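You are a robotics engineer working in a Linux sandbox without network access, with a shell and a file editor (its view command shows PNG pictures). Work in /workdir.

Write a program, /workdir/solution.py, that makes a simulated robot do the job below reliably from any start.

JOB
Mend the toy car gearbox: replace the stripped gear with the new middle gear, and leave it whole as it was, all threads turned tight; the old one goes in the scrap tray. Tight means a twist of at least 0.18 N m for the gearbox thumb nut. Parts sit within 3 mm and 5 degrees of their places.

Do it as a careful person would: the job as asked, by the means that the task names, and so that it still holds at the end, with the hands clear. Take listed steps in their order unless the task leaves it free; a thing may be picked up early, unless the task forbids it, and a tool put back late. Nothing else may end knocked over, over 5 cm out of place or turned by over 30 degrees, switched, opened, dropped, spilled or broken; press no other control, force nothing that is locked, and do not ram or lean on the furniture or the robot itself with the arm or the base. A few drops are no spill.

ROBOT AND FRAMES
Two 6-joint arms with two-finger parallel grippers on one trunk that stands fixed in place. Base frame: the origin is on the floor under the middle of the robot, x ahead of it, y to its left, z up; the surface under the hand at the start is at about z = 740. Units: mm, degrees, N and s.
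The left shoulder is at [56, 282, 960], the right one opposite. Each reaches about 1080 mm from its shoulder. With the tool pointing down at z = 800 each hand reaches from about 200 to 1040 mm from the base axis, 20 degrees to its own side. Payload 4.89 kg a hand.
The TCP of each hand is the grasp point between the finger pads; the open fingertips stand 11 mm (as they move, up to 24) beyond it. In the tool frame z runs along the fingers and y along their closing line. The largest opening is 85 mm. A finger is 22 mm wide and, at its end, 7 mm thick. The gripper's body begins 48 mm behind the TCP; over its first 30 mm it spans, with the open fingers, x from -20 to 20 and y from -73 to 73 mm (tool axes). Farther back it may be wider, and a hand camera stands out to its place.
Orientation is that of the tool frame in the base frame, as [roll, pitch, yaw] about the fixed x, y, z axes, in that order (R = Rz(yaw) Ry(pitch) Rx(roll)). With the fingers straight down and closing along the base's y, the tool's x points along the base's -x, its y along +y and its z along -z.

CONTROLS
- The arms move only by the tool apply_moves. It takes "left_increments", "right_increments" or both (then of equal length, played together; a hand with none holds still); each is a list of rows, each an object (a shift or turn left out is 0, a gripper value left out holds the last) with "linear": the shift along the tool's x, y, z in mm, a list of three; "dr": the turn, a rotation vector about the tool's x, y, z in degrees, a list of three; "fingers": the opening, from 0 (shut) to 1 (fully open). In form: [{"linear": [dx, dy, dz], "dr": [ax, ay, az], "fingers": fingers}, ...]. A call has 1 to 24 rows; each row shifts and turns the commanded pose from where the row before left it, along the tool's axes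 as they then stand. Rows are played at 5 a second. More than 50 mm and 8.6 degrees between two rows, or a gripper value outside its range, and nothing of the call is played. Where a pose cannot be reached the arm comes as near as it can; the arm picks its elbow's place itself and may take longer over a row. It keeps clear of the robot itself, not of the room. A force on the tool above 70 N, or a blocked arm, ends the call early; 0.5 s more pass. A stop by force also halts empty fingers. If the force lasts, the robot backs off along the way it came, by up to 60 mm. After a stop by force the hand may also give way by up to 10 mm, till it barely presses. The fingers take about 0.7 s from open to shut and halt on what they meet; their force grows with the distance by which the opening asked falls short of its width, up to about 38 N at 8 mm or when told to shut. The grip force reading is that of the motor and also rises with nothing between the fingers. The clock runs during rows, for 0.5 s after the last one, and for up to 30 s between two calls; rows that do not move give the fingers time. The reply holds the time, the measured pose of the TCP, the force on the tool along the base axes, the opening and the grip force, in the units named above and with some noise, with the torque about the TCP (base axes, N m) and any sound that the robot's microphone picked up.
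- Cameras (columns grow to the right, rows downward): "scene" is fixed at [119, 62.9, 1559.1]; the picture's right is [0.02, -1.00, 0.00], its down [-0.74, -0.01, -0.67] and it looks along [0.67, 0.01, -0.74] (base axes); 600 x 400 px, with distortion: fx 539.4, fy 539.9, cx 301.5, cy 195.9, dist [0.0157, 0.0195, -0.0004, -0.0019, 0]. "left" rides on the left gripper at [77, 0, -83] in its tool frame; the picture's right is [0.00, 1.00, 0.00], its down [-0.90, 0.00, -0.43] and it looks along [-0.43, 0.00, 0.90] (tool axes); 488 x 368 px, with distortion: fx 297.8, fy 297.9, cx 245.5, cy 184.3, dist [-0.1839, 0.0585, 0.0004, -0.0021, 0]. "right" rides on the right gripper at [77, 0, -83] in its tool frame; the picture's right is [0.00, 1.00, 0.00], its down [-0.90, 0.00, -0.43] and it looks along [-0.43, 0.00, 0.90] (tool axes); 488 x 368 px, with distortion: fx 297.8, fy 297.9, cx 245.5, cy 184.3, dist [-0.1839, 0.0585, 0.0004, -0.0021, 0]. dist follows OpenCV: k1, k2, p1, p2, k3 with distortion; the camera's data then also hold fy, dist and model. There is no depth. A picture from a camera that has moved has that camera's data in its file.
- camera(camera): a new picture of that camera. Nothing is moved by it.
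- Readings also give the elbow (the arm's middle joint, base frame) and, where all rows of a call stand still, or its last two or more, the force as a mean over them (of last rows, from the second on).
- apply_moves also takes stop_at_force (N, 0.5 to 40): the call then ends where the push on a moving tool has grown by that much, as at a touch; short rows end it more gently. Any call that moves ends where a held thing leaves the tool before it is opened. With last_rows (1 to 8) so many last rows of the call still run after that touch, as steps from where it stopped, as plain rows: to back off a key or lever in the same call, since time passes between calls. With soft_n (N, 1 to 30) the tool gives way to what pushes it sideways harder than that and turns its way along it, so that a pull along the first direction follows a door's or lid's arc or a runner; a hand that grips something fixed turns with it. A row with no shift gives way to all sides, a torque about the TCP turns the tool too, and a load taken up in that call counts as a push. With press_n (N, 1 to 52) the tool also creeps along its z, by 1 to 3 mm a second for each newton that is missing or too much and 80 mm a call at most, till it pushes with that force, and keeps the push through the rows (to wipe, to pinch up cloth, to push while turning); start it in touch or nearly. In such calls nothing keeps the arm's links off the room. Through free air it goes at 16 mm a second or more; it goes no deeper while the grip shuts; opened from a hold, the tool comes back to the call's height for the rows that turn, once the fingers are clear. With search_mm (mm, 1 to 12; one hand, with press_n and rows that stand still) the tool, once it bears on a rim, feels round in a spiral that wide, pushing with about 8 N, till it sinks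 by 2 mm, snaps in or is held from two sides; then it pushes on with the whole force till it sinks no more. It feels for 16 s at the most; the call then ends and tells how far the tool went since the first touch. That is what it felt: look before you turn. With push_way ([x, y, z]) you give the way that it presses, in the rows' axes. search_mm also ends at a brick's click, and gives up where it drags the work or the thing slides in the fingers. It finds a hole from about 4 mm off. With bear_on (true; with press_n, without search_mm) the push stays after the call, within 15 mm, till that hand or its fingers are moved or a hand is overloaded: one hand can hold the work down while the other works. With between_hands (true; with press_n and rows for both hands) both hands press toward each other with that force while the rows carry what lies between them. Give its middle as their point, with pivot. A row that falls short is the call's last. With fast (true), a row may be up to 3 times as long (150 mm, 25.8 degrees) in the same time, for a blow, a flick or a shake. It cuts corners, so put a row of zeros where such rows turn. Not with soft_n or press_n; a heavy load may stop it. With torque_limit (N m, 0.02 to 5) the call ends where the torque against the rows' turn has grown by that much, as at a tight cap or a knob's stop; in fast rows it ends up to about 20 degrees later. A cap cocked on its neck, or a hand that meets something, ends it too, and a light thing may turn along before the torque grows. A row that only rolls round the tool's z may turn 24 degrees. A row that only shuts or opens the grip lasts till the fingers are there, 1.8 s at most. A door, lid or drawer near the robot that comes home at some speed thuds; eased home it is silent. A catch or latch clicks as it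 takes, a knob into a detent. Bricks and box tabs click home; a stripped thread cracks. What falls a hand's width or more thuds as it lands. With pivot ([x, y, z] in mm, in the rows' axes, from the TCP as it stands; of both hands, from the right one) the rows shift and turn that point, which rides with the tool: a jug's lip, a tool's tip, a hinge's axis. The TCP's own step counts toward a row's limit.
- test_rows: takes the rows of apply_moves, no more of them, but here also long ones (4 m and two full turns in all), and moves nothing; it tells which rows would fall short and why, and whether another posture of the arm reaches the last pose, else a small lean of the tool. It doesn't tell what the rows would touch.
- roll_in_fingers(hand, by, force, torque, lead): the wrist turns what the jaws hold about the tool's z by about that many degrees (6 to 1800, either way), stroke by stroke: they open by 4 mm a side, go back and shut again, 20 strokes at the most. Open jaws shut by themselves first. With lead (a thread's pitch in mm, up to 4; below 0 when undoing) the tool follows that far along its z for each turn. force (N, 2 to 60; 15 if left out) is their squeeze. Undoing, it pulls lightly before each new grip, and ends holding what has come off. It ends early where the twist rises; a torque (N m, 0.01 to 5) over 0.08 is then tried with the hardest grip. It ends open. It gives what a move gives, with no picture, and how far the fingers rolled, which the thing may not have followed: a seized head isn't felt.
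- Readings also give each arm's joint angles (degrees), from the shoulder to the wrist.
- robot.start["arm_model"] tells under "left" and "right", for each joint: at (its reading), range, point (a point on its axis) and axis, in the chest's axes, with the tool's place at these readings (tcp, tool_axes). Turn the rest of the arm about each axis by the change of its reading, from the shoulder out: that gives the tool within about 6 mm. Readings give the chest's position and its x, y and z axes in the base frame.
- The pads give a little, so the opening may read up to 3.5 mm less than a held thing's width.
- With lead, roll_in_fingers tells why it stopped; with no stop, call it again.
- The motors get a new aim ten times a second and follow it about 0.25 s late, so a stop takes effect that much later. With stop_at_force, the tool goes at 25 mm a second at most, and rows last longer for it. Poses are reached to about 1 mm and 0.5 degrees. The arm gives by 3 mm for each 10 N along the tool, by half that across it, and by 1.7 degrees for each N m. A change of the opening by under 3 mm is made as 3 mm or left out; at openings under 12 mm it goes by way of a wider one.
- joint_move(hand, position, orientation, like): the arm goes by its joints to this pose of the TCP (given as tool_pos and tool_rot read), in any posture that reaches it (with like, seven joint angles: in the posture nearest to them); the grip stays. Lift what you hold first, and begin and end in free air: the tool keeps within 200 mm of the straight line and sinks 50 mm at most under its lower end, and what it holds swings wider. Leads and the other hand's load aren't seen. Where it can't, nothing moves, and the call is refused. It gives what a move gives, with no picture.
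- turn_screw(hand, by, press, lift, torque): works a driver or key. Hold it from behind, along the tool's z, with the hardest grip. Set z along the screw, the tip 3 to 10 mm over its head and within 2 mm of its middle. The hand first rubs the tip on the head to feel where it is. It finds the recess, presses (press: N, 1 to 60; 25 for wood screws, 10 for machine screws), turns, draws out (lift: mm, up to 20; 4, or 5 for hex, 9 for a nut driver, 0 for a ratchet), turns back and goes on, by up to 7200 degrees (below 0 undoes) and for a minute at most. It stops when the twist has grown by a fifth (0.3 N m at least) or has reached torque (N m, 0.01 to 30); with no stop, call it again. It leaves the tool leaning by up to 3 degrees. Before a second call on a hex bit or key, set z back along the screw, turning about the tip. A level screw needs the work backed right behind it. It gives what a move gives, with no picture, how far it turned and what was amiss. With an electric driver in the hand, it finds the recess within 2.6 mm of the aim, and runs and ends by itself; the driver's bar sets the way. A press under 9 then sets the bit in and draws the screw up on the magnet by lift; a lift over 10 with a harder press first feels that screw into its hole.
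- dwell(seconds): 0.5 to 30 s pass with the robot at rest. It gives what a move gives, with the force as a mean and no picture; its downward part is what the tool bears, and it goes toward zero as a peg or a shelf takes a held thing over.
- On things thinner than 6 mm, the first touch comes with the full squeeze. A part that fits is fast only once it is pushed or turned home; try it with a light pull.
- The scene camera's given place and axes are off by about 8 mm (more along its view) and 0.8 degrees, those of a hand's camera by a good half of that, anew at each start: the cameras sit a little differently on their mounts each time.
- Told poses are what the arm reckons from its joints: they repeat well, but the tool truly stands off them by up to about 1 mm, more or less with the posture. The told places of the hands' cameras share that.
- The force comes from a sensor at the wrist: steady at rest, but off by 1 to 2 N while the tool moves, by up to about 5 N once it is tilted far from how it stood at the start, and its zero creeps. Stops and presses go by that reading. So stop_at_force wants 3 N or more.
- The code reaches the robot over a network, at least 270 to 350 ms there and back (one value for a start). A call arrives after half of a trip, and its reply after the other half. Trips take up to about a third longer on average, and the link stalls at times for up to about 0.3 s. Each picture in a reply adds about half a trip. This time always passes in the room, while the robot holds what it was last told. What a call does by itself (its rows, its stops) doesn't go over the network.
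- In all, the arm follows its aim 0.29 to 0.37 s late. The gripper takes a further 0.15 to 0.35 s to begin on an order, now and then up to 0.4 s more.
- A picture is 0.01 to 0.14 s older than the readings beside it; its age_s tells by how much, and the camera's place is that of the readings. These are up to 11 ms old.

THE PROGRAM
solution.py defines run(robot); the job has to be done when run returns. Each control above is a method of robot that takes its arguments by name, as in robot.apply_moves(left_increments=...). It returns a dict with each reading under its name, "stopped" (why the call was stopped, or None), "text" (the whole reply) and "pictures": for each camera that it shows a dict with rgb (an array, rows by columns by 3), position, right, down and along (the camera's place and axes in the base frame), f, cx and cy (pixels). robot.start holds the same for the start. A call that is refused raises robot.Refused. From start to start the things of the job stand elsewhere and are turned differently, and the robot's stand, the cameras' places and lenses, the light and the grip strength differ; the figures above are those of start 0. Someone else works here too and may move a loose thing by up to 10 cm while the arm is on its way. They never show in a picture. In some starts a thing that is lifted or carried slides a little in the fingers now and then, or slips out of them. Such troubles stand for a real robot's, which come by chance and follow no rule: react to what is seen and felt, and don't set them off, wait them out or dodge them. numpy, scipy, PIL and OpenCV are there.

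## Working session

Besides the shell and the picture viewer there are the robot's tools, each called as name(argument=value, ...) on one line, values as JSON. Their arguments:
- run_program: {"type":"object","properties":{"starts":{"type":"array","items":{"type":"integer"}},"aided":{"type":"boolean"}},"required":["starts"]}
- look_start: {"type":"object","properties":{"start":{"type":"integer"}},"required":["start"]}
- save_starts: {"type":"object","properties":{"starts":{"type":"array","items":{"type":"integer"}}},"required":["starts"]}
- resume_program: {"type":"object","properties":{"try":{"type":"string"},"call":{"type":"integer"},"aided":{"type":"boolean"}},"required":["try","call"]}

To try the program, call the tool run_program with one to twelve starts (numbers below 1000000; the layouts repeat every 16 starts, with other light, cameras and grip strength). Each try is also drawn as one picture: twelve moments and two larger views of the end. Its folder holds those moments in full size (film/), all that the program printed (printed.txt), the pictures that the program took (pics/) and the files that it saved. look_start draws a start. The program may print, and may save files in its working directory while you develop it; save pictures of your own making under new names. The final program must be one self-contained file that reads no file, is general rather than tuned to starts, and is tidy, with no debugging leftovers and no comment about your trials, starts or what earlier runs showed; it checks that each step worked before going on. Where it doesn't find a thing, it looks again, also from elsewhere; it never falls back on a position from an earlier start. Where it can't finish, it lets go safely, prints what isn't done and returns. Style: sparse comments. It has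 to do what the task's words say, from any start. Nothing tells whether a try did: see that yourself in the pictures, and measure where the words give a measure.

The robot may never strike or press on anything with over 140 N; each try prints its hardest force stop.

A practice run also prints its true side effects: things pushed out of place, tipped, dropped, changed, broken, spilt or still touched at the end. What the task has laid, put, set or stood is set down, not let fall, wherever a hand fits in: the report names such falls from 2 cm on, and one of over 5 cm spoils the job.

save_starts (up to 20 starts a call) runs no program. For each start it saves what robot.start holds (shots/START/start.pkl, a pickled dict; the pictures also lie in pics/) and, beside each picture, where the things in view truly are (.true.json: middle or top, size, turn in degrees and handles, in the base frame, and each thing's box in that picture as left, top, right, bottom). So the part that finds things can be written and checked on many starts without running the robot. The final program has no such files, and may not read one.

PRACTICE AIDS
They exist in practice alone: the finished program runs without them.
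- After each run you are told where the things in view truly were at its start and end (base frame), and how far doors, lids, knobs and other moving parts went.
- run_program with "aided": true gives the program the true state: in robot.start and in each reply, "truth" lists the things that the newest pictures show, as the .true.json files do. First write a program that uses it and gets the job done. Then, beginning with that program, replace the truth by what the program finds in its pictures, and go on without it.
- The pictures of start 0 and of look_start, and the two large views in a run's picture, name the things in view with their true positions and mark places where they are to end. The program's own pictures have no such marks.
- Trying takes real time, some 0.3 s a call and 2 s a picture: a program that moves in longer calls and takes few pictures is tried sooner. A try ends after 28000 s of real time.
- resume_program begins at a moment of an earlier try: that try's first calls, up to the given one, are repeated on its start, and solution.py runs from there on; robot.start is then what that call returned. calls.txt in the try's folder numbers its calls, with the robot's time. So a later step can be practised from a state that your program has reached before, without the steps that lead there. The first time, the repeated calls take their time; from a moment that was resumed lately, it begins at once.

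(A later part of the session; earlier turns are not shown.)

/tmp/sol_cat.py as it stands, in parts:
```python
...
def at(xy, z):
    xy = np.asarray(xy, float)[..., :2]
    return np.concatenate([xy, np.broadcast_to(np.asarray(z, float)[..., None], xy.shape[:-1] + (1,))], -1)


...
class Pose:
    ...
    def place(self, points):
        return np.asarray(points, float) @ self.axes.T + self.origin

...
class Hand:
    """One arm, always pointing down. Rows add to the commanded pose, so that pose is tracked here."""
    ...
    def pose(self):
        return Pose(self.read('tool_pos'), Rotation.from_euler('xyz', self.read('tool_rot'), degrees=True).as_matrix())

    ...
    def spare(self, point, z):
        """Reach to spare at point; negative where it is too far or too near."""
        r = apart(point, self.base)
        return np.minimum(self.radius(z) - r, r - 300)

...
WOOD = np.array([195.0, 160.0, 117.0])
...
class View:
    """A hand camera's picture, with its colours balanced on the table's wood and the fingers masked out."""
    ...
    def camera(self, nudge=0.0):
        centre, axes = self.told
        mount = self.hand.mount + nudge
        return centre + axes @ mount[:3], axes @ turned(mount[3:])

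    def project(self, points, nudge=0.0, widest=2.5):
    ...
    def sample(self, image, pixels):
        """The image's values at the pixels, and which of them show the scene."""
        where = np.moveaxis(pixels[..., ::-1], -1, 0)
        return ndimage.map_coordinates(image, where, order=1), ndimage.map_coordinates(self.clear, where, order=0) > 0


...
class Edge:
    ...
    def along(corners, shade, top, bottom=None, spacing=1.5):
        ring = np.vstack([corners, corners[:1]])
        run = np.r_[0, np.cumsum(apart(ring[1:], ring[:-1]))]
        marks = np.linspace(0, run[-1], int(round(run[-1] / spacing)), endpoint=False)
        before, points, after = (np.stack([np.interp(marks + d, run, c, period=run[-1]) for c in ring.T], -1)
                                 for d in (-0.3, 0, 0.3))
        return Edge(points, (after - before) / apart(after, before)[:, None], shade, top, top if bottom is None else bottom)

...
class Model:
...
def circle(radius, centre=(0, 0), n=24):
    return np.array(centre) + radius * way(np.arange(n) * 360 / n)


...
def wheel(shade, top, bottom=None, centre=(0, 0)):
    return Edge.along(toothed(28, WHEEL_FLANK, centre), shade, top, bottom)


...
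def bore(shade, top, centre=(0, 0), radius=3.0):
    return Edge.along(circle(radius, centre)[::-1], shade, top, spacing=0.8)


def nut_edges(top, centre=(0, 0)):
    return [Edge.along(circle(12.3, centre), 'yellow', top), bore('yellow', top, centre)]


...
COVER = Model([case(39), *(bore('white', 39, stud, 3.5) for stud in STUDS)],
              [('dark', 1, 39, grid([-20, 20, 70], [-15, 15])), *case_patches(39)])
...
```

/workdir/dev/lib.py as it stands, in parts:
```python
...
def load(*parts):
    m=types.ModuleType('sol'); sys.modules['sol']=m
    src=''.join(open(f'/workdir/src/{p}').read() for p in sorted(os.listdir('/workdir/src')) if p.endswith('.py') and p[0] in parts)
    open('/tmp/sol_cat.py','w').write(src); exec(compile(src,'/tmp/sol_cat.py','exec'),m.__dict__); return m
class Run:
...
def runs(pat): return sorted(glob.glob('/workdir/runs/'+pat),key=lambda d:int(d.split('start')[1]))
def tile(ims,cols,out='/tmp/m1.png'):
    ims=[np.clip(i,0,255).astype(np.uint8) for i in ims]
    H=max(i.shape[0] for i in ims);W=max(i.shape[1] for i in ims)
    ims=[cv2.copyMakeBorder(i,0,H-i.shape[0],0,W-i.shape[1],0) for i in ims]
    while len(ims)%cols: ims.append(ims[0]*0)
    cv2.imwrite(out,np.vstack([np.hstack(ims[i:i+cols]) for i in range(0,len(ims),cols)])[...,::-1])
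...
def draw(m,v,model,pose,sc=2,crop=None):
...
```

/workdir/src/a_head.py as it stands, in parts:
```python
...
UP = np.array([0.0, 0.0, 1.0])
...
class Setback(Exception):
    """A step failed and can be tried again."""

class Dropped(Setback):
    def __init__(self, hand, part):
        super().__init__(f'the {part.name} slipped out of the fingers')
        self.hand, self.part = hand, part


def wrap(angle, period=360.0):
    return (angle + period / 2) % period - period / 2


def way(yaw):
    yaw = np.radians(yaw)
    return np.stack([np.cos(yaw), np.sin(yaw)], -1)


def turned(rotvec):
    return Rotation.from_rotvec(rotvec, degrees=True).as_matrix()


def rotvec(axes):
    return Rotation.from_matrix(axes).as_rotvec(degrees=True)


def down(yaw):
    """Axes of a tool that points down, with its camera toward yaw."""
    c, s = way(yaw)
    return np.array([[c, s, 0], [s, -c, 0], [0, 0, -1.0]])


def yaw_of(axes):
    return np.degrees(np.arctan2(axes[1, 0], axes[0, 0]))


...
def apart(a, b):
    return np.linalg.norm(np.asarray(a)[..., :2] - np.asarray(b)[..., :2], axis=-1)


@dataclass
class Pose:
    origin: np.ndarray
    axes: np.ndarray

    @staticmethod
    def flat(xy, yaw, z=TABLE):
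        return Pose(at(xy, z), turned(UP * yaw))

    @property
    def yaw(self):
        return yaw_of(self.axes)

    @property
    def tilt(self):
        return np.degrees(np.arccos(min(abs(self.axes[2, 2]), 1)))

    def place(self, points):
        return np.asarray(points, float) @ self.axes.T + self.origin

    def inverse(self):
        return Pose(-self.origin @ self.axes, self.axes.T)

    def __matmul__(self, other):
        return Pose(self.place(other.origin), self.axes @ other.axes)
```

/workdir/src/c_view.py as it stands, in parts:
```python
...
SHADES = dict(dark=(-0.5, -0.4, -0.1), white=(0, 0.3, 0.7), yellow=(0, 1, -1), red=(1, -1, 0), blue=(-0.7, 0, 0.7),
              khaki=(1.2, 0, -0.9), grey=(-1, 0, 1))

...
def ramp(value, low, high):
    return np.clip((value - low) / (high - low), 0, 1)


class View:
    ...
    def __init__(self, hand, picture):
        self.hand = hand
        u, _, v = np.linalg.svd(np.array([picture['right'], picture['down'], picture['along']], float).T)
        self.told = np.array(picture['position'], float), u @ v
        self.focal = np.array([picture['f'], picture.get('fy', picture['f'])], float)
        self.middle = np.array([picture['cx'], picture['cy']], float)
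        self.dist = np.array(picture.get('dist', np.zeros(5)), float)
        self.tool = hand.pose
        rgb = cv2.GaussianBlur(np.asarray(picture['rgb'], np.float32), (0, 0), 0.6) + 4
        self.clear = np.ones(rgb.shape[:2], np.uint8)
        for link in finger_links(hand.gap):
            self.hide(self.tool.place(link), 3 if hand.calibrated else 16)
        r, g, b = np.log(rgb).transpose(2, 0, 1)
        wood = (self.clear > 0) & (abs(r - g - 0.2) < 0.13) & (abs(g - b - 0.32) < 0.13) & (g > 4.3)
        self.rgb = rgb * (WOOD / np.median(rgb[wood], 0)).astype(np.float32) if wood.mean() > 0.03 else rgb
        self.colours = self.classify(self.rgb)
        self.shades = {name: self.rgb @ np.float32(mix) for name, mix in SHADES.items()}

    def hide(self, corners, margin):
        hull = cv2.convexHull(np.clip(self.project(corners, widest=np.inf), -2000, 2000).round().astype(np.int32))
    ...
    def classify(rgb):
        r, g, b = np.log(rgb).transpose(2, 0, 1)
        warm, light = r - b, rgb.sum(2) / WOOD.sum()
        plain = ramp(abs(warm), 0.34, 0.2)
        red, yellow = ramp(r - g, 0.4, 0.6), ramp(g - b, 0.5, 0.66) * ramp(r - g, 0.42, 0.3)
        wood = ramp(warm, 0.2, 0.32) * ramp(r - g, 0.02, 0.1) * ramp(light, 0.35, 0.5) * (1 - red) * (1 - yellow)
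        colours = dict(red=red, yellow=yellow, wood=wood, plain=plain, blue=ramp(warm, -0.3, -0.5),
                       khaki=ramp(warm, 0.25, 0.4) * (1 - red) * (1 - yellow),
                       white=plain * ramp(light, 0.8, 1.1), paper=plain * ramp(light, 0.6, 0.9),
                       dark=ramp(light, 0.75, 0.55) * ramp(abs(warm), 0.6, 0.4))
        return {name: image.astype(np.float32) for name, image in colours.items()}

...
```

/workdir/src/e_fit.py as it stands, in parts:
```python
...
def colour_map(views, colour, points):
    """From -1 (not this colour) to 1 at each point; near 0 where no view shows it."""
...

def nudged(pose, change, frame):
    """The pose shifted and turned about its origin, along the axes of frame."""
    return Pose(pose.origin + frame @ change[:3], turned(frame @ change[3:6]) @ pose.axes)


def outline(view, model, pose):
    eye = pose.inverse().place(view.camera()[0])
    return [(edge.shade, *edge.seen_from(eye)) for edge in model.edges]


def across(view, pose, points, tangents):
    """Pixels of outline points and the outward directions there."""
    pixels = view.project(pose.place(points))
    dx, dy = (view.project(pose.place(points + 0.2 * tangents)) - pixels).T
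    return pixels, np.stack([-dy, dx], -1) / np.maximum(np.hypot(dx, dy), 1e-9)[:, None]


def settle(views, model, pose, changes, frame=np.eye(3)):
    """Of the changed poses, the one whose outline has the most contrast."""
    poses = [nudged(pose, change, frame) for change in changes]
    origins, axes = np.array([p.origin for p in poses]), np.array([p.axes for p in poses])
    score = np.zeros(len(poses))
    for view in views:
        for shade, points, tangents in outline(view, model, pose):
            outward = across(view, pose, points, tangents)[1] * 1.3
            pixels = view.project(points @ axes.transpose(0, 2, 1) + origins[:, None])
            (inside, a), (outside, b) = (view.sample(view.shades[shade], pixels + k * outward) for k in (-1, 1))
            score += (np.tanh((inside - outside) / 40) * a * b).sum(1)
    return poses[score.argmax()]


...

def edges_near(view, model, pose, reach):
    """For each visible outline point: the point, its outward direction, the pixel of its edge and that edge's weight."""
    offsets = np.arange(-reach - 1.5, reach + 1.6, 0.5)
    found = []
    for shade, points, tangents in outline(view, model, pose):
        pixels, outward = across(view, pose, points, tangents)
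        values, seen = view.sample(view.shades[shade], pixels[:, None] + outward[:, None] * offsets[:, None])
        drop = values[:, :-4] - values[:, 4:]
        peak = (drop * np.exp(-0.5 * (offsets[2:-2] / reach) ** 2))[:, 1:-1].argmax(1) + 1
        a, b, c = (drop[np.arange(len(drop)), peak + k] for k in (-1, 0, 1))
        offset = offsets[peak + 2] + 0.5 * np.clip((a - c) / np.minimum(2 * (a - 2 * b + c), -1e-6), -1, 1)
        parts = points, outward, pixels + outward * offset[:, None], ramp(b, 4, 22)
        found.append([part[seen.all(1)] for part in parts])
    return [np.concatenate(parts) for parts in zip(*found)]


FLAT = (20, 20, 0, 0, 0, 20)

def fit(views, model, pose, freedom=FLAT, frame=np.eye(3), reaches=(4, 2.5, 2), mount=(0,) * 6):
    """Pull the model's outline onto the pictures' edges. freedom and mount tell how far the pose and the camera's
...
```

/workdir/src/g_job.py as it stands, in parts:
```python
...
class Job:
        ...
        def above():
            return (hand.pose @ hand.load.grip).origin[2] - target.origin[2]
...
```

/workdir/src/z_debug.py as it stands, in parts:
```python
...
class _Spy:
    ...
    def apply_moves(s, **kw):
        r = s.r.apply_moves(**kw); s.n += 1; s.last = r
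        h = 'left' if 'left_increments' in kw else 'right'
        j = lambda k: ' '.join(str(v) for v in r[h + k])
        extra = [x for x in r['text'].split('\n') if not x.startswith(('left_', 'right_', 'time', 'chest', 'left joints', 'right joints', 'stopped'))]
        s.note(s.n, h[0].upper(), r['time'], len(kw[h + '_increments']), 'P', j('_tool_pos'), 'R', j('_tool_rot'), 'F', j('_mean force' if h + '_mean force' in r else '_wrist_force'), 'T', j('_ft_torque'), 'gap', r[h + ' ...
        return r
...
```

```bash
cd /workdir && cat > dev/reach.py <<'E'
import sys; sys.path.insert(0,'/workdir/dev'); from lib import *
import json
m=load(*'abcdef')
for d in runs('01[56]_*'):
    S=pickle.load(open(d+'/shots.pkl','rb')); r=Run(m,d); s=int(d.split('start')[1])
    st=pickle.load(open('/workdir/shots/%d/start.pkl'%s,'rb')); H=[m.Hand(types.SimpleNamespace(start=st),n) for n in('left','right')]
    b=r.pose('gearbox base'); P=dict(motor=b.place([-63,0,0]),drive=b.place([51,0,0]),n1=b.place([0,40,0]),n2=b.place([0,-40,0]),gear=r.pose('middle gear').origin,tray=r.pose('scrap tray').origin)
    sp={k:[int(h.spare(p,830)) for h in H] for k,p in P.items()}
    print(s,H[0].base,st['chest position'],'box',[min(sp[k][i] for k in('motor','drive','n1','n2')) for i in(0,1)],'gear',sp['gear'],'tray',sp['tray'],'| xy',b.origin[:2],P['gear'][:2],P['tray'][:2])
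E
python3 dev/reach.py
```

```text
0 [ 60. 420.] [-0.2, 0.0, 960.0] box [9, -12] gear [66, -83] tray [277, 126] | xy [814.   2.] [865. 165.] [622. 128.]
1 [ 60. 420.] [-0.1, 0.0, 960.1] box [41, 247] gear [187, 84] tray [266, 135] | xy [ 631. -186.] [707.  95.] [ 389. -134.]
2 [ 60. 420.] [0.0, -0.1, 960.0] box [138, 93] gear [2, 180] tray [277, 185] | xy [671.  39.] [ 748. -174.] [424. -99.]
3 [ 60. 420.] [-0.0, -0.1, 960.0] box [85, 55] gear [-23, 113] tray [-9, -112] | xy [736.  18.] [ 807. -141.] [930. 120.]
4 [ 60. 420.] [0.1, 0.2, 959.9] box [97, 209] gear [91, 56] tray [285, 184] | xy [623. -90.] [783.  35.] [389. -64.]
5 [ 60. 420.] [-0.1, -0.0, 960.2] box [-9, 8] gear [67, -100] tray [97, 297] | xy [829. -23.] [870. 186.] [ 620. -170.]
6 [ 60. 420.] [0.2, -0.2, 960.0] box [36, 169] gear [219, 71] tray [286, 285] | xy [ 696. -126.] [690. 135.] [495. -28.]
7 [ 60. 420.] [-0.0, -0.1, 960.1] box [91, 133] gear [278, 170] tray [274, 285] | xy [678. -59.] [599.  88.] [460.   7.]
8 [ 60. 420.] [0.1, 0.0, 960.1] box [113, 226] gear [167, 147] tray [285, 184] | xy [ 555. -163.] [685.  18.] [389. -64.]
9 [ 60. 420.] [0.1, 0.1, 960.0] box [146, 113] gear [160, -17] tray [277, 234] | xy [657.  51.] [771. 178.] [424. -28.]
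10 [ 60. 420.] [-0.1, -0.2, 960.2] box [52, 87] gear [106, -19] tray [286, 285] | xy [731.  -7.] [811. 130.] [495. -28.]
11 [ 60. 420.] [-0.1, -0.1, 960.0] box [0, 229] gear [77, 154] tray [215, 264] | xy [ 650. -221.] [732. -73.] [583. -39.]
12 [ 60. 420.] [0.0, -0.0, 959.9] box [118, 152] gear [9, -25] tray [227, 191] | xy [650. -52.] [877.  39.] [ 460. -134.]
13 [ 60. 420.] [0.1, 0.0, 959.9] box [139, 200] gear [27, 217] tray [266, 135] | xy [606. -71.] [ 710. -178.] [ 389. -134.]
14 [ 60. 420.] [0.2, 0.1, 960.3] box [165, 96] gear [82, 259] tray [277, 234] | xy [659.  46.] [ 656. -156.] [424. -28.]
15 [ 60. 420.] [-0.2, 0.1, 960.0] box [192, 214] gear [135, 204] tray [251, 85] | xy [567. -25.] [ 517. -207.] [ 354. -170.]
```

```bash
cd /workdir && python3 - <<'E'
import sys; sys.path.insert(0,'/workdir/dev'); from lib import *
m=load(*'abcdef')
ims=[]
for d in ('runs/020_start0','runs/020_start8'):
    S=pickle.load(open(d+'/shots.pkl','rb'))
    print([(i,x['tag'][:22]) for i,x in enumerate(S) if i>10])
    for tag,k in (('take_hold %s thumb nut',2),('scrap ',0),('take_hold %s cover',1)):
        X=[x for x in S if x['tag'] in (tag.replace('%s','left'),tag.replace('%s','right'))]
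        ims.append(X[k]['pic']['rgb'])
tile(ims,3)
E
```

```text
[(11, 'calib'), (12, 'calib'), (13, 'take_hold left thumb n'), (14, 'take_hold left thumb n'), (15, 'take_hold left cover'), (16, 'take_hold left drive g'), (17, 'take_hold left strippe'), (18, 'scrap '), (19, 'take_hold left new gea'), (20, 'put_in new gear'), (21, 'inspect left gearbox'), (22, 'take_hold left drive g'), (23, 'put_in drive gear'), (24, 'inspect left gearbox'), (25, 'take_hold left cover'), (26, 'put_in cover'), (27, 'inspect left gearbox'), (28, 'take_hold left thumb n'), (29, 'put_in thumb nut'), (30, 'inspect left gearbox'), (31, 'take_hold left thumb n'), (32, 'put_in thumb nut'), (33, 'inspect left gearbox')]
[(11, 'calib'), (12, 'calib'), (13, 'take_hold right thumb '), (14, 'take_hold right thumb '), (15, 'take_hold right cover'), (16, 'take_hold right drive '), (17, 'take_hold right stripp'), (18, 'scrap '), (19, 'take_hold right new ge'), (20, 'put_in new gear'), (21, 'inspect right gearbox'), (22, 'take_hold right drive '), (23, 'put_in drive gear'), (24, 'inspect right gearbox'), (25, 'take_hold right cover'), (26, 'put_in cover'), (27, 'inspect right gearbox'), (28, 'take_hold right thumb '), (29, 'put_in thumb nut'), (30, 'inspect right gearbox'), (31, 'take_hold right thumb '), (32, 'put_in thumb nut'), (33, 'look_about right gearb'), (34, 'put_in thumb nut'), (35, 'inspect right gearbox')]
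```

View /tmp/m1.png

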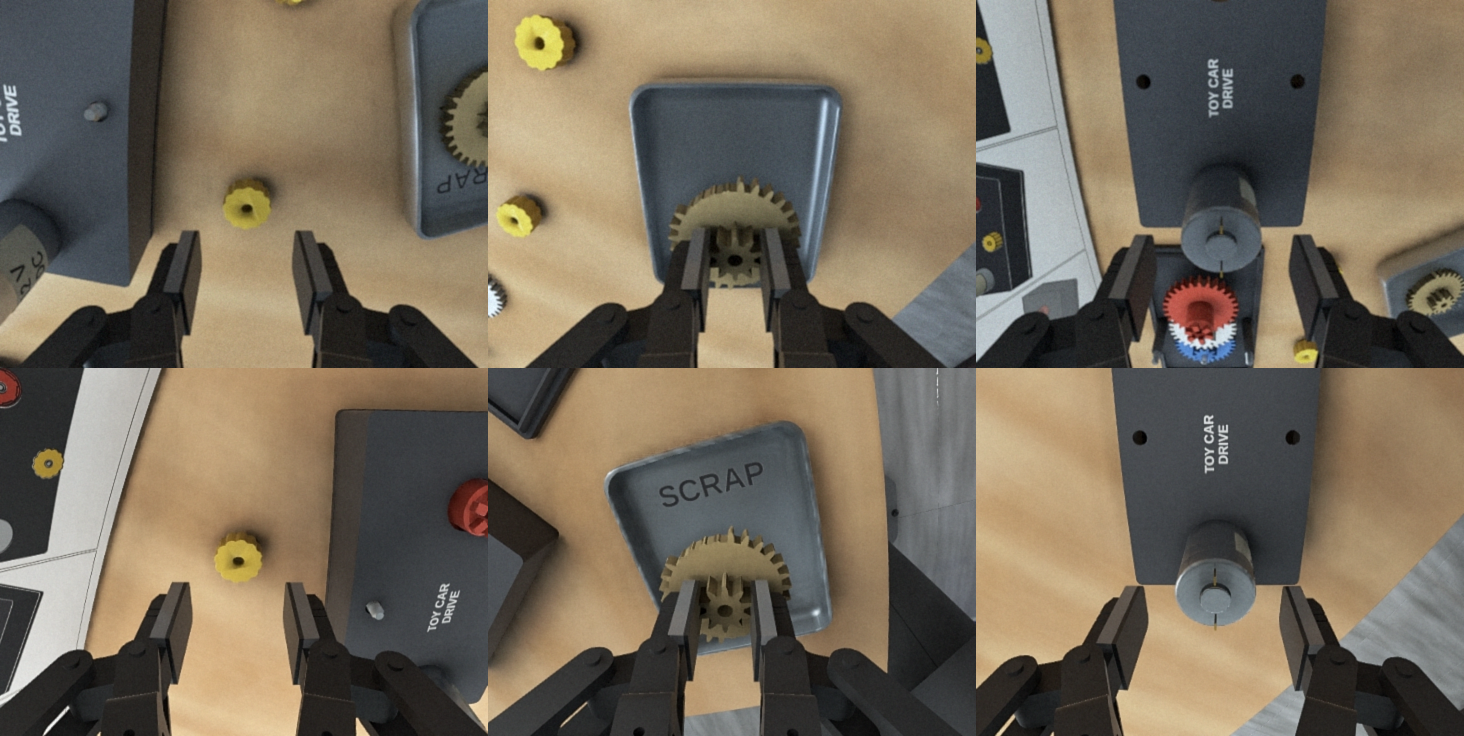

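```bash
cd /workdir && cat > /tmp/hue.py <<'E'
import sys; sys.path.insert(0,'/workdir/dev'); from lib import *
m=load(*'abcdef')
def view(r,x):
    h=r.hands[x['cam']]; h.mount=x.get('mount',np.zeros(6)); h.calibrated=x.get('calibrated',False); return r.view(x)
for d in runs('020_*')+runs('017_*'):
    r=Run(m,d); K=[];W=[]
    for x in r.shots[13:]:
        if not x.get('calibrated'): continue
        v=view(r,x); L=np.log(v.rgb); rg=L[...,0]-L[...,1]; gb=L[...,1]-L[...,2]; li=v.rgb.sum(2)/m.WOOD.sum()
        for t in x['truth']:
            if t['name']=='stripped gear' and t['centre'][2]<756 and 'held' not in x:
                px=v.project(m.at(m.circle(19,t['centre'][:2]),t['centre'][2]-2))
                a,s=v.sample(rg,px); b,_=v.sample(gb,px); l,_=v.sample(li,px)
                if s.all(): K.append((np.median(a),np.median(b),np.median(l)))
        w=(v.colours['wood']>0.9)&(v.clear>0)
        if w.mean()>0.1: W.append(np.percentile((rg/gb)[w],[2,10,50,90]))
    K=np.array(K); print(d[-8:],len(K),'khaki rg gb light',np.round(K.mean(0),2) if len(K) else '','ratio',np.round([(K[:,0]/K[:,1]).min(),(K[:,0]/K[:,1]).max()],2) if len(K) else '','wood ratio',np.round(np.mean(W,0),2),np.round(np.min(W,0),2))
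E
python3 /tmp/hue.py
```

```text
0_start0 1 khaki rg gb light [0.11 0.34 1.03] ratio [0.32 0.32] wood ratio [0.48 0.56 0.64 0.74] [0.35 0.53 0.61 0.7 ]
0_start1 0 khaki rg gb light  ratio  wood ratio [0.51 0.55 0.62 0.7 ] [0.32 0.52 0.59 0.65]
0_start3 3 khaki rg gb light [0.11 0.33 0.86] ratio [0.32 0.33] wood ratio [0.51 0.55 0.62 0.68] [0.35 0.52 0.6  0.65]
0_start4 0 khaki rg gb light  ratio  wood ratio [0.47 0.54 0.64 0.74] [0.37 0.5  0.62 0.71]
0_start5 0 khaki rg gb light  ratio  wood ratio [0.53 0.58 0.64 0.73] [0.39 0.56 0.62 0.7 ]
0_start6 0 khaki rg gb light  ratio  wood ratio [0.48 0.55 0.62 0.69] [0.32 0.48 0.56 0.63]
0_start7 0 khaki rg gb light  ratio  wood ratio [0.52 0.58 0.63 0.72] [0.36 0.53 0.61 0.67]
0_start8 4 khaki rg gb light [0.13 0.35 0.91] ratio [0.36 0.37] wood ratio [0.46 0.57 0.64 0.72] [0.35 0.54 0.62 0.67]
0_start9 0 khaki rg gb light  ratio  wood ratio [0.55 0.6  0.64 0.73] [0.36 0.57 0.62 0.69]
_start10 1 khaki rg gb light [0.11 0.31 0.8 ] ratio [0.37 0.37] wood ratio [0.5  0.57 0.63 0.73] [0.35 0.53 0.58 0.65]
_start11 5 khaki rg gb light [0.12 0.34 0.96] ratio [0.3  0.39] wood ratio [0.44 0.57 0.64 0.73] [0.31 0.54 0.62 0.68]
_start12 0 khaki rg gb light  ratio  wood ratio [0.53 0.58 0.64 0.73] [0.35 0.52 0.6  0.67]
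7_start0 1 khaki rg gb light [0.11 0.34 1.01] ratio [0.32 0.32] wood ratio [0.47 0.56 0.64 0.74] [0.35 0.53 0.61 0.7 ]
7_start1 0 khaki rg gb light  ratio  wood ratio [0.5  0.56 0.63 0.7 ] [0.32 0.52 0.6  0.66]
7_start2 0 khaki rg gb light  ratio  wood ratio [0.51 0.55 0.63 0.72] [0.35 0.52 0.6  0.67]
7_start4 0 khaki rg gb light  ratio  wood ratio [0.47 0.54 0.63 0.74] [0.37 0.5  0.61 0.71]/tmp/hue.py:16: RuntimeWarning: divide by zero encountered in divide
  if w.mean()>0.1: W.append(np.percentile((rg/gb)[w],[2,10,50,90]))
```

```bash
cd /workdir && cp -r src /workdir/dev/src_v1 && python3 - <<'E'
p='src/a_head.py'; s=open(p).read()
s=s.replace('''class Dropped(Setback):
    def __init__(self, hand, part):
        super().__init__(f'the {part.name} slipped out of the fingers')
        self.hand, self.part = hand, part


''','')
s=s.replace('''def yaw_of(axes):
    return np.degrees(np.arctan2(axes[1, 0], axes[0, 0]))
''','''def lean_of(axes):
    """The turn that takes the upright onto the line of these axes' z."""
    z = axes[:, 2] * (1 if axes[2, 2] >= 0 else -1)
    return np.degrees(np.cross(UP, z) / np.sinc(np.arccos(min(z[2], 1)) / np.pi))


def yaw_of(axes):
    x, y, _ = turned(-lean_of(axes)) @ axes[:, 0]
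    return np.degrees(np.arctan2(y, x))
''')
s=s.replace("""        return np.degrees(np.arccos(min(abs(self.axes[2, 2]), 1)))
""","""        return np.degrees(np.arccos(np.clip(self.axes[2, 2], -1, 1)))
""")
open(p,'w').write(s)
E
cat > src/b_hand.py <<'E'


# ---------------------------------------------------------------- arms

UPPER_ARM, FOREARM, WRIST_ASIDE, WRIST_OUT, WRIST_UP, SHOULDER_Z = 425.0, 392.0, 134.0, 100.0, 242.0, 960.0
WRIST_RANGE = 168.0
STRETCH = 45.0  # reach gained by leaning the tool outward
FULL_GAP = 85.0
GIVE = np.array([0.15, 0.15, 0.3])  # mm per N


class Hand:
    """One arm, pointing down. Rows add to the commanded pose, so that pose is tracked here."""

    def __init__(self, robot, name):
        self.robot, self.name, self.reply = robot, name, robot.start
        self.side = 1 if name == 'left' else -1
        self.base = np.array(robot.start['arm_model'][name]['point'][0][:2], float)
        self.aim, self.aim_axes = self.pose.origin, self.pose.axes
        self.lean = np.zeros(3)
        self.mount = np.zeros(6)  # how the camera sits off its told place
        self.calibrated = False
        self.load = None
        self.idle_force = np.zeros(3)

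    def read(self, key):
        return np.array(self.reply[f'{self.name}_{key}'], float)

    @property
    def pose(self):
        return Pose(self.read('tool_pos'), Rotation.from_euler('xyz', self.read('tool_rot'), degrees=True).as_matrix())

    @property
    def yaw(self):
        return yaw_of(self.aim_axes)

    @property
    def gap(self):
        return float(self.read('finger_gap'))

    @property
    def force(self):
        return self.read('mean force' if f'{self.name}_mean force' in self.reply else 'wrist_force')

    @property
    def push(self):
        """How hard the tool presses down; negative while it pulls up."""
        return self.force[2] - self.idle_force[2]

    @property
    def twist(self):
        return self.read('ft_torque')[2]

    def heading(self, point):
        """Direction of the arm's plane when the tool is at point."""
        d = np.asarray(point)[..., :2] - self.base
        aside = np.arcsin(np.minimum(WRIST_ASIDE / np.linalg.norm(d, axis=-1), 1))
        return np.degrees(np.arctan2(d[..., 1], d[..., 0]) + self.side * aside)

    def wrist(self, point, yaw):
        return wrap(yaw - 180 - self.heading(point))

    def wrist_yaw(self, point, wrist):
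        return self.heading(point) + 180 + wrist

    @staticmethod
    def radius(z):
        """How far from its base the arm holds the tool upright at height z without being stretched out."""
        out = np.sqrt((UPPER_ARM + FOREARM - 8) ** 2 - (z + WRIST_UP - SHOULDER_Z) ** 2)
        return np.hypot(out + WRIST_OUT, WRIST_ASIDE)

    def spare(self, point, z=830.0):
        """Reach to spare at point; negative where it is too far or too near."""
        r = apart(point, self.base)
        return np.minimum(self.radius(z) - r, r - 300)

    def within_reach(self, point, stretch=0.0):
        d = point[:2] - self.base
        return at(self.base + d * min(1, (self.radius(point[2]) + stretch) / np.linalg.norm(d)), point[2])

    def lean_at(self, point):
        """The tool's lean at point: the one asked for, and outward where the arm is too short."""
        short = np.clip(apart(point, self.base) - self.radius(point[2]) - 4, 0, STRETCH)
        return self.lean + np.cross(at(way(self.heading(point)), 0), UP) * np.degrees(short / WRIST_UP)

    def pose_at(self, point, yaw):
        return Pose(point, turned(self.lean_at(point)) @ down(yaw))

    def underside(self, tool):
        """Points along the bottom of the wrist, forearm and upper arm for this pose of the tool."""
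        bend = tool.place([0, 0, -WRIST_UP])
        ahead = at(way(self.heading(bend)), 0)
        inward = self.side * np.cross(ahead, UP)
        shoulder = at(self.base, SHOULDER_Z)
        out, up = (bend - shoulder) @ ahead - WRIST_OUT, bend[2] - SHOULDER_Z
        far = np.hypot(out, up)
        rise = np.arctan2(up, out) + np.arccos(min((UPPER_ARM ** 2 + far ** 2 - FOREARM ** 2) / (2 * UPPER_ARM * far), 1))
        elbow = shoulder + UPPER_ARM * (np.cos(rise) * ahead + np.sin(rise) * UP)
        wrist = shoulder + out * ahead + up * UP
        middle = np.vstack([np.linspace(shoulder, elbow, 16) + 138 * inward, np.linspace(elbow, wrist, 14),
                            np.linspace(wrist, wrist + WRIST_ASIDE * inward, 4)])
        return np.vstack([middle - 55 * UP] + [middle - 30 * UP + 50 * d for d in (ahead, -ahead, inward, -inward)])

    def play(self, rows, **options):
        """Play rows in as few calls as possible. Returns why the arm stopped early, if it did."""
        for first in range(0, len(rows), 24):
            chunk = rows[first:first + 24]
            self.reply = self.robot.apply_moves(**{f'{self.name}_increments': chunk}, **options)
            self.track(chunk)
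            if self.load and self.gap < self.load.width - 6:
                part = self.unload()
                part.astray = True
                raise Setback(f'the {part.name} slipped out of the fingers')
            if self.reply['stopped']:
                return self.reply['stopped']
        return None

    def unload(self):
        part, self.load = self.load, None
        pose, part.grip = self.pose @ part.grip, None
        part.pose = Pose.flat(pose.origin, pose.yaw)
        return part

    def track(self, rows):
        position, axes = self.pose.origin - GIVE * (self.force - self.idle_force), self.pose.axes
        path = [(self.aim, self.aim_axes)]
        for row in rows:
            p, r = path[-1]
            shift, turn = np.array(row.get('linear', [0, 0, 0])), np.array(row.get('dr', [0, 0, 0]))
            shares = np.linspace(0, 1, 41)[1:] if self.reply['stopped'] else [1]
            path += [(p + r @ shift * k, r @ turned(turn * k)) for k in shares]
        p, r = path[-1]
        if self.reply['stopped']:
            p, r = min(path, key=lambda q: np.linalg.norm(q[0] - position) + np.linalg.norm(rotvec(q[1].T @ axes)))
        shift, turn = position - p, rotvec(r.T @ axes)
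        self.aim = p + shift * (1 if np.linalg.norm(shift) > 2.5 else 0.2)
        self.aim_axes = r @ turned(turn * (1 if np.linalg.norm(turn) > 2.5 else 0.2))

    def go(self, *stops, step=40.0, gap=None, still=1, **options):
        """Straight lines through stops, each a (point, yaw)."""
        p, r, rows = self.aim, self.aim_axes, []
        first = np.r_[p, self.wrist_yaw(p, self.wrist(p, self.yaw)), lean_of(r)]
        for point, yaw in stops:
            wrist = np.clip(self.wrist(point, yaw), -WRIST_RANGE - 4, WRIST_RANGE + 4)
            last = np.r_[point, self.wrist_yaw(point, wrist), self.lean_at(point)]
            n = int(np.ceil(max(np.linalg.norm((last - first)[:3]) / step, np.linalg.norm((last - first)[3:]) / 8, 1e-3)))
            for stop in np.linspace(first, last, n + 1)[1:]:
                q, axes = stop[:3], turned(stop[4:]) @ down(stop[3])
                rows.append({'linear': (r.T @ (q - p)).tolist(), 'dr': rotvec(r.T @ axes).tolist()})
                p, r = q, axes
            first = last
        if gap is not None:
            rows[0]['fingers'] = gap / FULL_GAP
        return self.play(rows + [{}] * still, **options)

    def shift(self, by, **options):
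        return self.go((self.aim + by, self.yaw), **options)

    def feel(self, by, step=2.0):
        """Shift by that much, or till something is touched."""
        return self.shift(by, step=step, still=2, stop_at_force=4)

    def steer(self, grip, target):
        """Bring what sits at grip in the tool's frame over the target pose, correcting by the readings."""
        for gain in (1, 1, 0.6):
            now = self.pose @ grip
            turn = wrap(target.yaw - now.yaw)
            if apart(now.origin, target.origin) < 0.35 and abs(turn) < 0.3:
                break
            aim = at(target.origin + turned(UP * turn) @ (self.aim - now.origin), self.aim[2])
            self.go((self.aim + gain * (aim - self.aim), self.yaw + gain * turn), step=10)

    def look(self):
        return View(self, self.robot.camera(camera=self.name)['pictures'][self.name])

    def fingers(self, gap):
        self.play([{'fingers': gap / FULL_GAP}, {}, {}])


def roll_rows(angle, step=24.0):
    """Rows that turn the tool clockwise as seen from above."""
    n = int(np.ceil(abs(angle) / step))
    return [{'dr': [0, 0, float(angle / n)]} for _ in range(n)]
E
python3 - <<'E'
import re,glob,numpy as np
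# degrees turned from the stud's end to the seat, and heights at touch-down
for d in sorted(glob.glob('/workdir/runs/020_*')):
    L=open(d+'/log.txt').read().split('\n'); out=[]
    for i,l in enumerate(L):
        if l.startswith('>> run_down'):
            z0=float(L[i-1].split(' P ')[1].split()[2]); tot=0; prev=None; j=i+1
            while not L[j].startswith('>>'):
                w=L[j].split(); yaw=float(L[j].split(' R ')[-1].split()[2]); gap=float(L[j].split('gap ')[1].split()[0]); n=int(w[3])
                if gap<30 and prev is not None:
                    dy=(prev-yaw)%360; dy=dy if dy<358 else dy-360
                    tot+=dy
                prev=yaw; j+=1
            out.append('%.1f %d'%(z0,tot))
    print(d[-8:],out)
E
grep -h "^    fit" runs/020_*/log.txt | awk '{print $2, $NF}' | python3 -c "
import sys,collections,numpy as np
D=collections.defaultdict(list)
for l in sys.stdin: a,b=l.split(); D[a].append(float(b))
for k,v in D.items(): print(k,len(v),np.percentile(v,[0,5,25,50,100]))"
```

```text
0_start0 ['821.0 2156', '821.1 2162']
0_start1 ['820.8 2160', '820.4 2159']
_start10 ['820.8 2160', '820.4 2176']
_start11 ['821.1 2159', '821.1 2160']
_start12 ['820.8 2168', '822.1 2162']
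0_start3 ['820.7 2159', '820.2 2158']
0_start4 ['821.4 2156', '821.8 2160']
0_start5 ['821.0 2158', '821.3 2159']
0_start6 ['821.4 2158', '821.3 2158']
0_start7 ['821.0 2157', '821.1 2157']
0_start8 ['820.4 2161', '821.0 2176']
0_start9 ['820.5 2161', '822.7 2162']
CLOSED_BOX 12 [0.72   0.7255 0.7475 0.77   0.79  ]
COVERED_BOX 199 [0.34 0.56 0.72 0.8  0.98]
OPEN_BOX 148 [0.85  0.927 0.96  0.99  1.   ]
TRAY 24 [0.73   0.73   0.7475 0.81   0.96  ]
NEW_GEAR 60 [0.12  0.279 0.76  0.85  0.98 ]
DRIVE_GEAR 38 [0.     0.3085 0.54   0.93   0.98  ]
COVER 36 [0.37  0.385 0.535 0.755 0.89 ]
NUT 78 [0.19   0.3355 0.5425 0.87   1.    ]
```

```bash
cd /workdir && cat >> dev/lib.py <<'E'
def rview(r,x):
    h=r.hands[x['cam']]; h.mount=x.get('mount',np.zeros(6)); h.calibrated=x.get('calibrated',False); return r.view(x)
E
cat > /tmp/hv.py <<'E'
import sys; sys.path.insert(0,'/workdir/dev'); from lib import *
m=load(*'abcdef')
M={'new gear':m.NEW_GEAR,'drive gear':m.DRIVE_GEAR,'cover':m.COVER,'thumb nut':m.NUT}
ims=[]
for d in ('runs/020_start0','runs/020_start7','runs/020_start11'):
    r=Run(m,d); seen=set()
    for x in r.shots:
        if x.get('held') in M and x['held'] not in seen:
            seen.add(x['held']); v=rview(r,x); p=v.tool@m.Pose(*x['grip'])
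            o=draw(m,v,M[x['held']],p,sc=2 if x['held']!='cover' else 1)
            ims.append(o[300:668,290:690] if x['held']!='cover' else o[:,44:444])
tile(ims,4)
E
python3 /tmp/hv.py
```

```text
(no output)
```

View /tmp/m1.png

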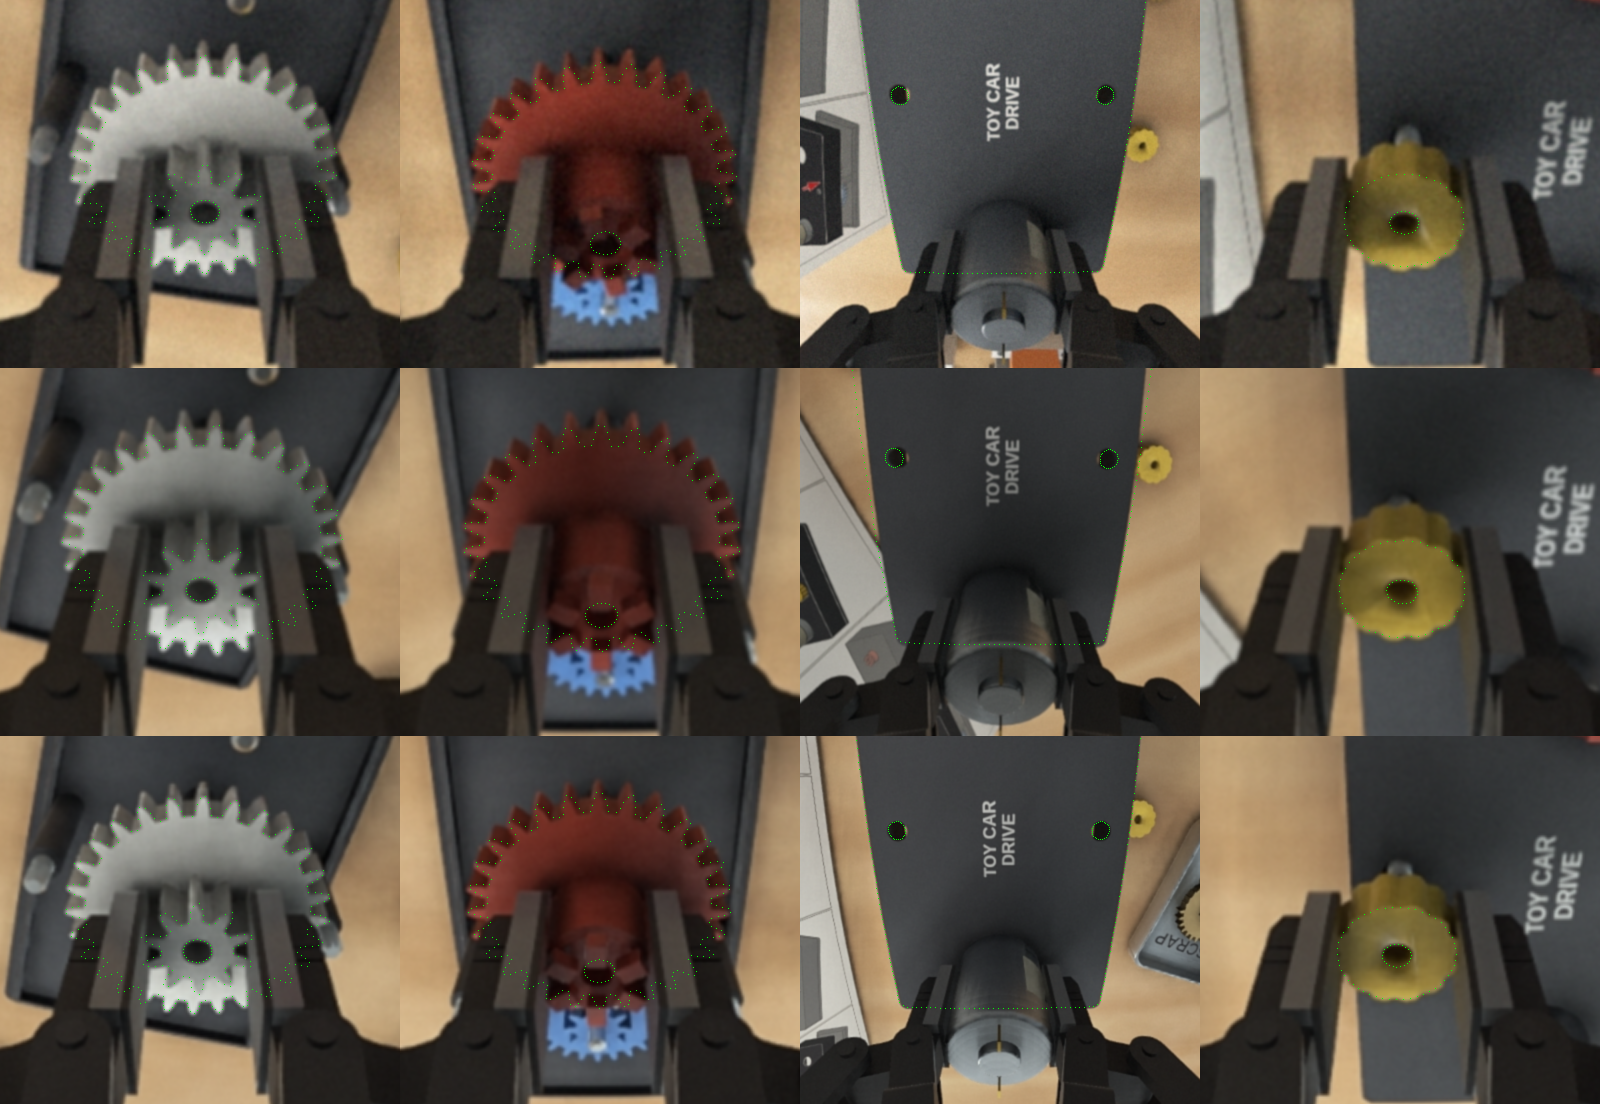

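```bash
cd /workdir && python3 - <<'E'
p='src/a_head.py'; s=open(p).read()
s=s.replace('''class Pose:
    origin''','''class Pose:
    """A frame, or a stack of frames."""
    origin''')
s=s.replace("""        return np.asarray(points, float) @ self.axes.T + self.origin
""","""        return np.asarray(points, float) @ self.axes.swapaxes(-1, -2) + (self.origin[:, None] if self.origin.ndim > 1 else self.origin)
""")
open(p,'w').write(s)

p='src/c_view.py'; s=open(p).read()
s=s.replace("""                       khaki=ramp(warm, 0.25, 0.4) * (1 - red) * (1 - yellow),
""","""                       khaki=ramp(0.47 * (g - b) - (r - g), -0.02, 0.02) * ramp(warm, 0.2, 0.35) * (1 - yellow),
""")
s=s.replace("""              khaki=(1.2, 0, -0.9), grey=(-1, 0, 1))""","""              grey=(-1, 0, 1))""")
s=s.replace("""        self.shades = {name: self.rgb @ np.float32(mix) for name, mix in SHADES.items()}
""","""        self.shades = {name: self.rgb @ np.float32(mix) for name, mix in SHADES.items()}
        self.shades['khaki'] = 60 * self.colours['khaki']
""")
open(p,'w').write(s)

p='src/e_fit.py'; s=open(p).read()
a=s.index("def nudged("); b=s.index("def outline(")
s=s[:a]+'''def nudged(pose, change, frame=None):
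    """The pose shifted along and turned about the axes of frame, which by default stands upright at its origin."""
    frame = frame or Pose(pose.origin, np.eye(3))
    local, turn = frame.inverse() @ pose, turned(change[..., 3:6])
    return Pose(frame.place(change[..., :3] + turn @ local.origin), frame.axes @ turn @ local.axes)


def spread(x=0, y=0, z=0, roll=0, pitch=0, yaw=0):
    """All combinations of these changes."""
    return np.stack(np.meshgrid(x, y, z, roll, pitch, yaw), -1).reshape(-1, 6).astype(float)


def steps(half, step):
    return np.arange(-half, half + 1e-6, step)


def best(measure, views, model, pose, changes, frame=None):
    """Of the changed poses, the one that does best by the measure, and its score."""
    poses = nudged(pose, changes, frame)
    scores = measure(views, model, pose, poses)
    return Pose(poses.origin[scores.argmax()], poses.axes[scores.argmax()]), scores.max()


def likeness(views, model, _, poses):
    """How well the patches match."""
    return sum(weight * colour_map(views, colour, poses.place(at(points, height))).mean(1)
               for colour, weight, height, points in model.patches) / sum(abs(patch[1]) for patch in model.patches)


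def contrast(views, model, middle, poses):
    """How strongly the outline stands out, for poses near the middle one."""
    scores = 0.0
    for view in views:
        for shade, points, tangents in outline(view, model, middle):
            outward = across(view, middle, points, tangents)[1] * 1.3
            pixels = view.project(poses.place(points))
            (inside, a), (outside, b) = (view.sample(view.shades[shade], pixels + k * outward) for k in (-1, 1))
            scores = scores + (np.tanh((inside - outside) / 25) * a * b).sum(1)
    return scores


'''+s[b:]
a=s.index("def settle("); b=s.index("def edges_near(")
s=s[:a]+s[b:]
a=s.index("FLAT = (")
s=s[:a]+'''def fit(views, model, pose, freedom=(20, 20, 0, 0, 0, 20), frame=None, reaches=(2.5, 2), mount=(0,) * 6):
    """Pull the model's outline onto the pictures' edges. freedom and mount tell how far the pose and the camera's mount
    may be off. Returns the pose and the share of the visible outline that fits, in the direction where that is least."""
    sigma = np.array([*freedom, *mount], float)
    free, x = np.flatnonzero(sigma), np.zeros(12)
    hand, given, share = views[0].hand, views[0].hand.mount, 0.0
    for reach in reaches:
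        found = [edges_near(view, model, nudged(pose, x, frame), reach) for view in views]
        strength = np.concatenate([f[3] for f in found])
        if len(strength) < 20:
            return pose, 0.0

        def misses(x):
            moved, nudge = nudged(pose, x, frame), given + x[6:] - hand.mount
            return np.concatenate([((view.project(moved.place(points), nudge) - pixels) * outward).sum(1)
                                   for view, (points, outward, pixels, _) in zip(views, found)])

        slopes = np.stack([(misses(x + 0.01 * np.eye(12)[k]) - misses(x)) / 0.01 for k in free], 1)
        for scale in (reach, reach / 2, reach / 4):
            miss = misses(x)
            weighted = slopes.T * (0.3 * strength / (1 + (miss / scale) ** 2) ** 2)
            x[free] -= np.linalg.solve(weighted @ slopes + np.diag(sigma[free] ** -2), weighted @ miss + x[free] / sigma[free] ** 2)
        shifts, good = slopes[:, :2], strength * (abs(misses(x)) < 1.1)
        share = np.linalg.eigvals(np.linalg.solve(shifts.T @ shifts + np.eye(2), shifts.T * good @ shifts)).real.min()
        hand.mount = given + x[6:]
    return nudged(pose, x, frame), float(share)
'''
open(p,'w').write(s)
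E
cat > /tmp/slide.py <<'E'
import sys; sys.path.insert(0,'/workdir/dev'); from lib import *
import collections,time
m=load(*'abcdef'); E=m.Edge
M={'new gear':m.NEW_GEAR,'drive gear':m.DRIVE_GEAR,'cover':m.COVER,'thumb nut':m.NUT}
V=sys.argv[1]
if V=='b':
    M['drive gear']=m.Model([m.wheel('red',8),m.wheel('red',8,0),m.bore('red',28)],[],m.TOOTH)
    M['thumb nut']=m.Model([*m.nut_edges(17),E.along(m.circle(12.3),'yellow',17,0)],[],0)
    M['cover']=m.Model([*m.COVER.edges,E.along(m.circle(18,m.MOTOR),'white',93)],[])
rng=np.random.default_rng(0); R=collections.defaultdict(list); t0=time.time()
for d in runs('020_*'):
    r=Run(m,d)
    for x in r.shots:
        if x.get('held') in M and x['tag'].startswith('put_in'):
            v=rview(r,x); p=v.tool@m.Pose(*x['grip']); model=M[x['held']]
            fr=v.tool@m.Pose(np.array([0,0,3. if x['held']=='cover' else 18]),np.eye(3))
            for k in range(3):
                ch=np.array([rng.uniform(-3,3),0,-rng.uniform(0,6),0,rng.uniform(-6,6),0])*(k>0)
                q=m.nudged(p,ch,fr)
                q1,sc=m.best(m.contrast,[v],model,q,m.spread(x=m.steps(4,0.8),z=np.arange(-1.5,8,1.5),pitch=m.steps(8,2)),fr)
                q2,sh=m.fit([v],model,q1,(1,0.5,1.5,0.3,2,2 if model.period else 0),fr)
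                e=v.tool.axes.T@(q2.origin-p.origin); R[x['held'],k>0].append([*e,m.rotvec(p.axes.T@q2.axes)@(p.axes.T@v.tool.axes[:,1]),sh])
np.set_printoptions(precision=1,suppress=True,linewidth=200)
for k,v in R.items(): v=np.array(v); print(k,len(v),'med',np.median(v,0),'sd',v.std(0),'max',abs(v).max(0))
print(time.time()-t0)
E
python3 /tmp/slide.py a & python3 /tmp/slide.py b > /tmp/b.txt; wait; cat /tmp/b.txt; nproc
```

```text
('new gear', False) 12 med [ 0.4 -0.1 -0.9  0.   0.8] sd [0.4 0.2 0.6 0.9 0.1] max [0.8 0.4 2.2 3.2 0.8]
('new gear', True) 24 med [ 0.2 -0.1 -0.7 -0.   0.8] sd [0.5 0.2 0.8 0.7 0.1] max [1.4 0.4 3.2 2.9 0.9]
('drive gear', False) 12 med [ 0.4 -0.  -1.3 -1.1  0.4] sd [0.4 0.1 0.4 1.3 0.1] max [0.9 0.3 1.6 3.6 0.5]
('drive gear', True) 24 med [ 0.6  0.  -1.6 -1.1  0.4] sd [0.4 0.1 0.8 1.4 0.1] max [1.4 0.3 3.2 4.6 0.6]
('cover', False) 12 med [-0.   0.1  0.2 -0.   0.6] sd [0.8 0.3 1.  0.8 0.1] max [2.5 0.6 3.5 2.8 0.7]
('cover', True) 24 med [-0.1  0.1  0.1 -0.1  0.6] sd [0.8 0.3 1.  0.8 0.1] max [2.7 0.6 3.5 3.1 0.8]
('thumb nut', False) 26 med [-3.1 -0.   1.4 -5.9  0.5] sd [2.2 0.1 2.2 2.5 0.1] max [5.7 0.2 6.1 8.  0.6]
('thumb nut', True) 52 med [-2.  -0.   0.6 -4.3  0.5] sd [2.3 0.1 2.1 2.7 0.1] max [ 7.2  0.3  4.8 11.2  0.6]
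4.849893808364868
('new gear', False) 12 med [ 0.4 -0.1 -0.9  0.   0.8] sd [0.4 0.2 0.6 0.9 0.1] max [0.8 0.4 2.2 3.2 0.8]
('new gear', True) 24 med [ 0.2 -0.1 -0.7 -0.   0.8] sd [0.5 0.2 0.8 0.7 0.1] max [1.4 0.4 3.2 2.9 0.9]
('drive gear', False) 12 med [ 0.2 -0.  -1.  -1.1  0.4] sd [0.3 0.2 0.5 1.1 0.1] max [0.8 0.4 1.5 2.9 0.5]
('drive gear', True) 24 med [ 0.1 -0.  -1.  -0.9  0.4] sd [0.3 0.2 0.6 1.1 0.1] max [0.7 0.3 2.2 3.5 0.5]
('cover', False) 12 med [ 0.2  0.1  0.2 -0.   0.4] sd [0.8 0.3 0.9 0.8 0.1] max [2.5 0.6 3.5 2.8 0.5]
('cover', True) 24 med [ 0.2  0.1  0.1 -0.1  0.4] sd [0.9 0.3 1.  0.8 0.1] max [2.7 0.6 3.5 3.1 0.5]
('thumb nut', False) 26 med [-5.6 -0.1  3.3 -8.   0.5] sd [0.4 0.1 0.7 0.2 0.1] max [6.1 0.3 4.5 8.4 0.6]
('thumb nut', True) 52 med [-4.4 -0.   2.5 -6.8  0.4] sd [1.4 0.1 1.4 2.7 0.1] max [ 6.5  0.4  5.3 13.1  0.6]
6.136984348297119
2
```

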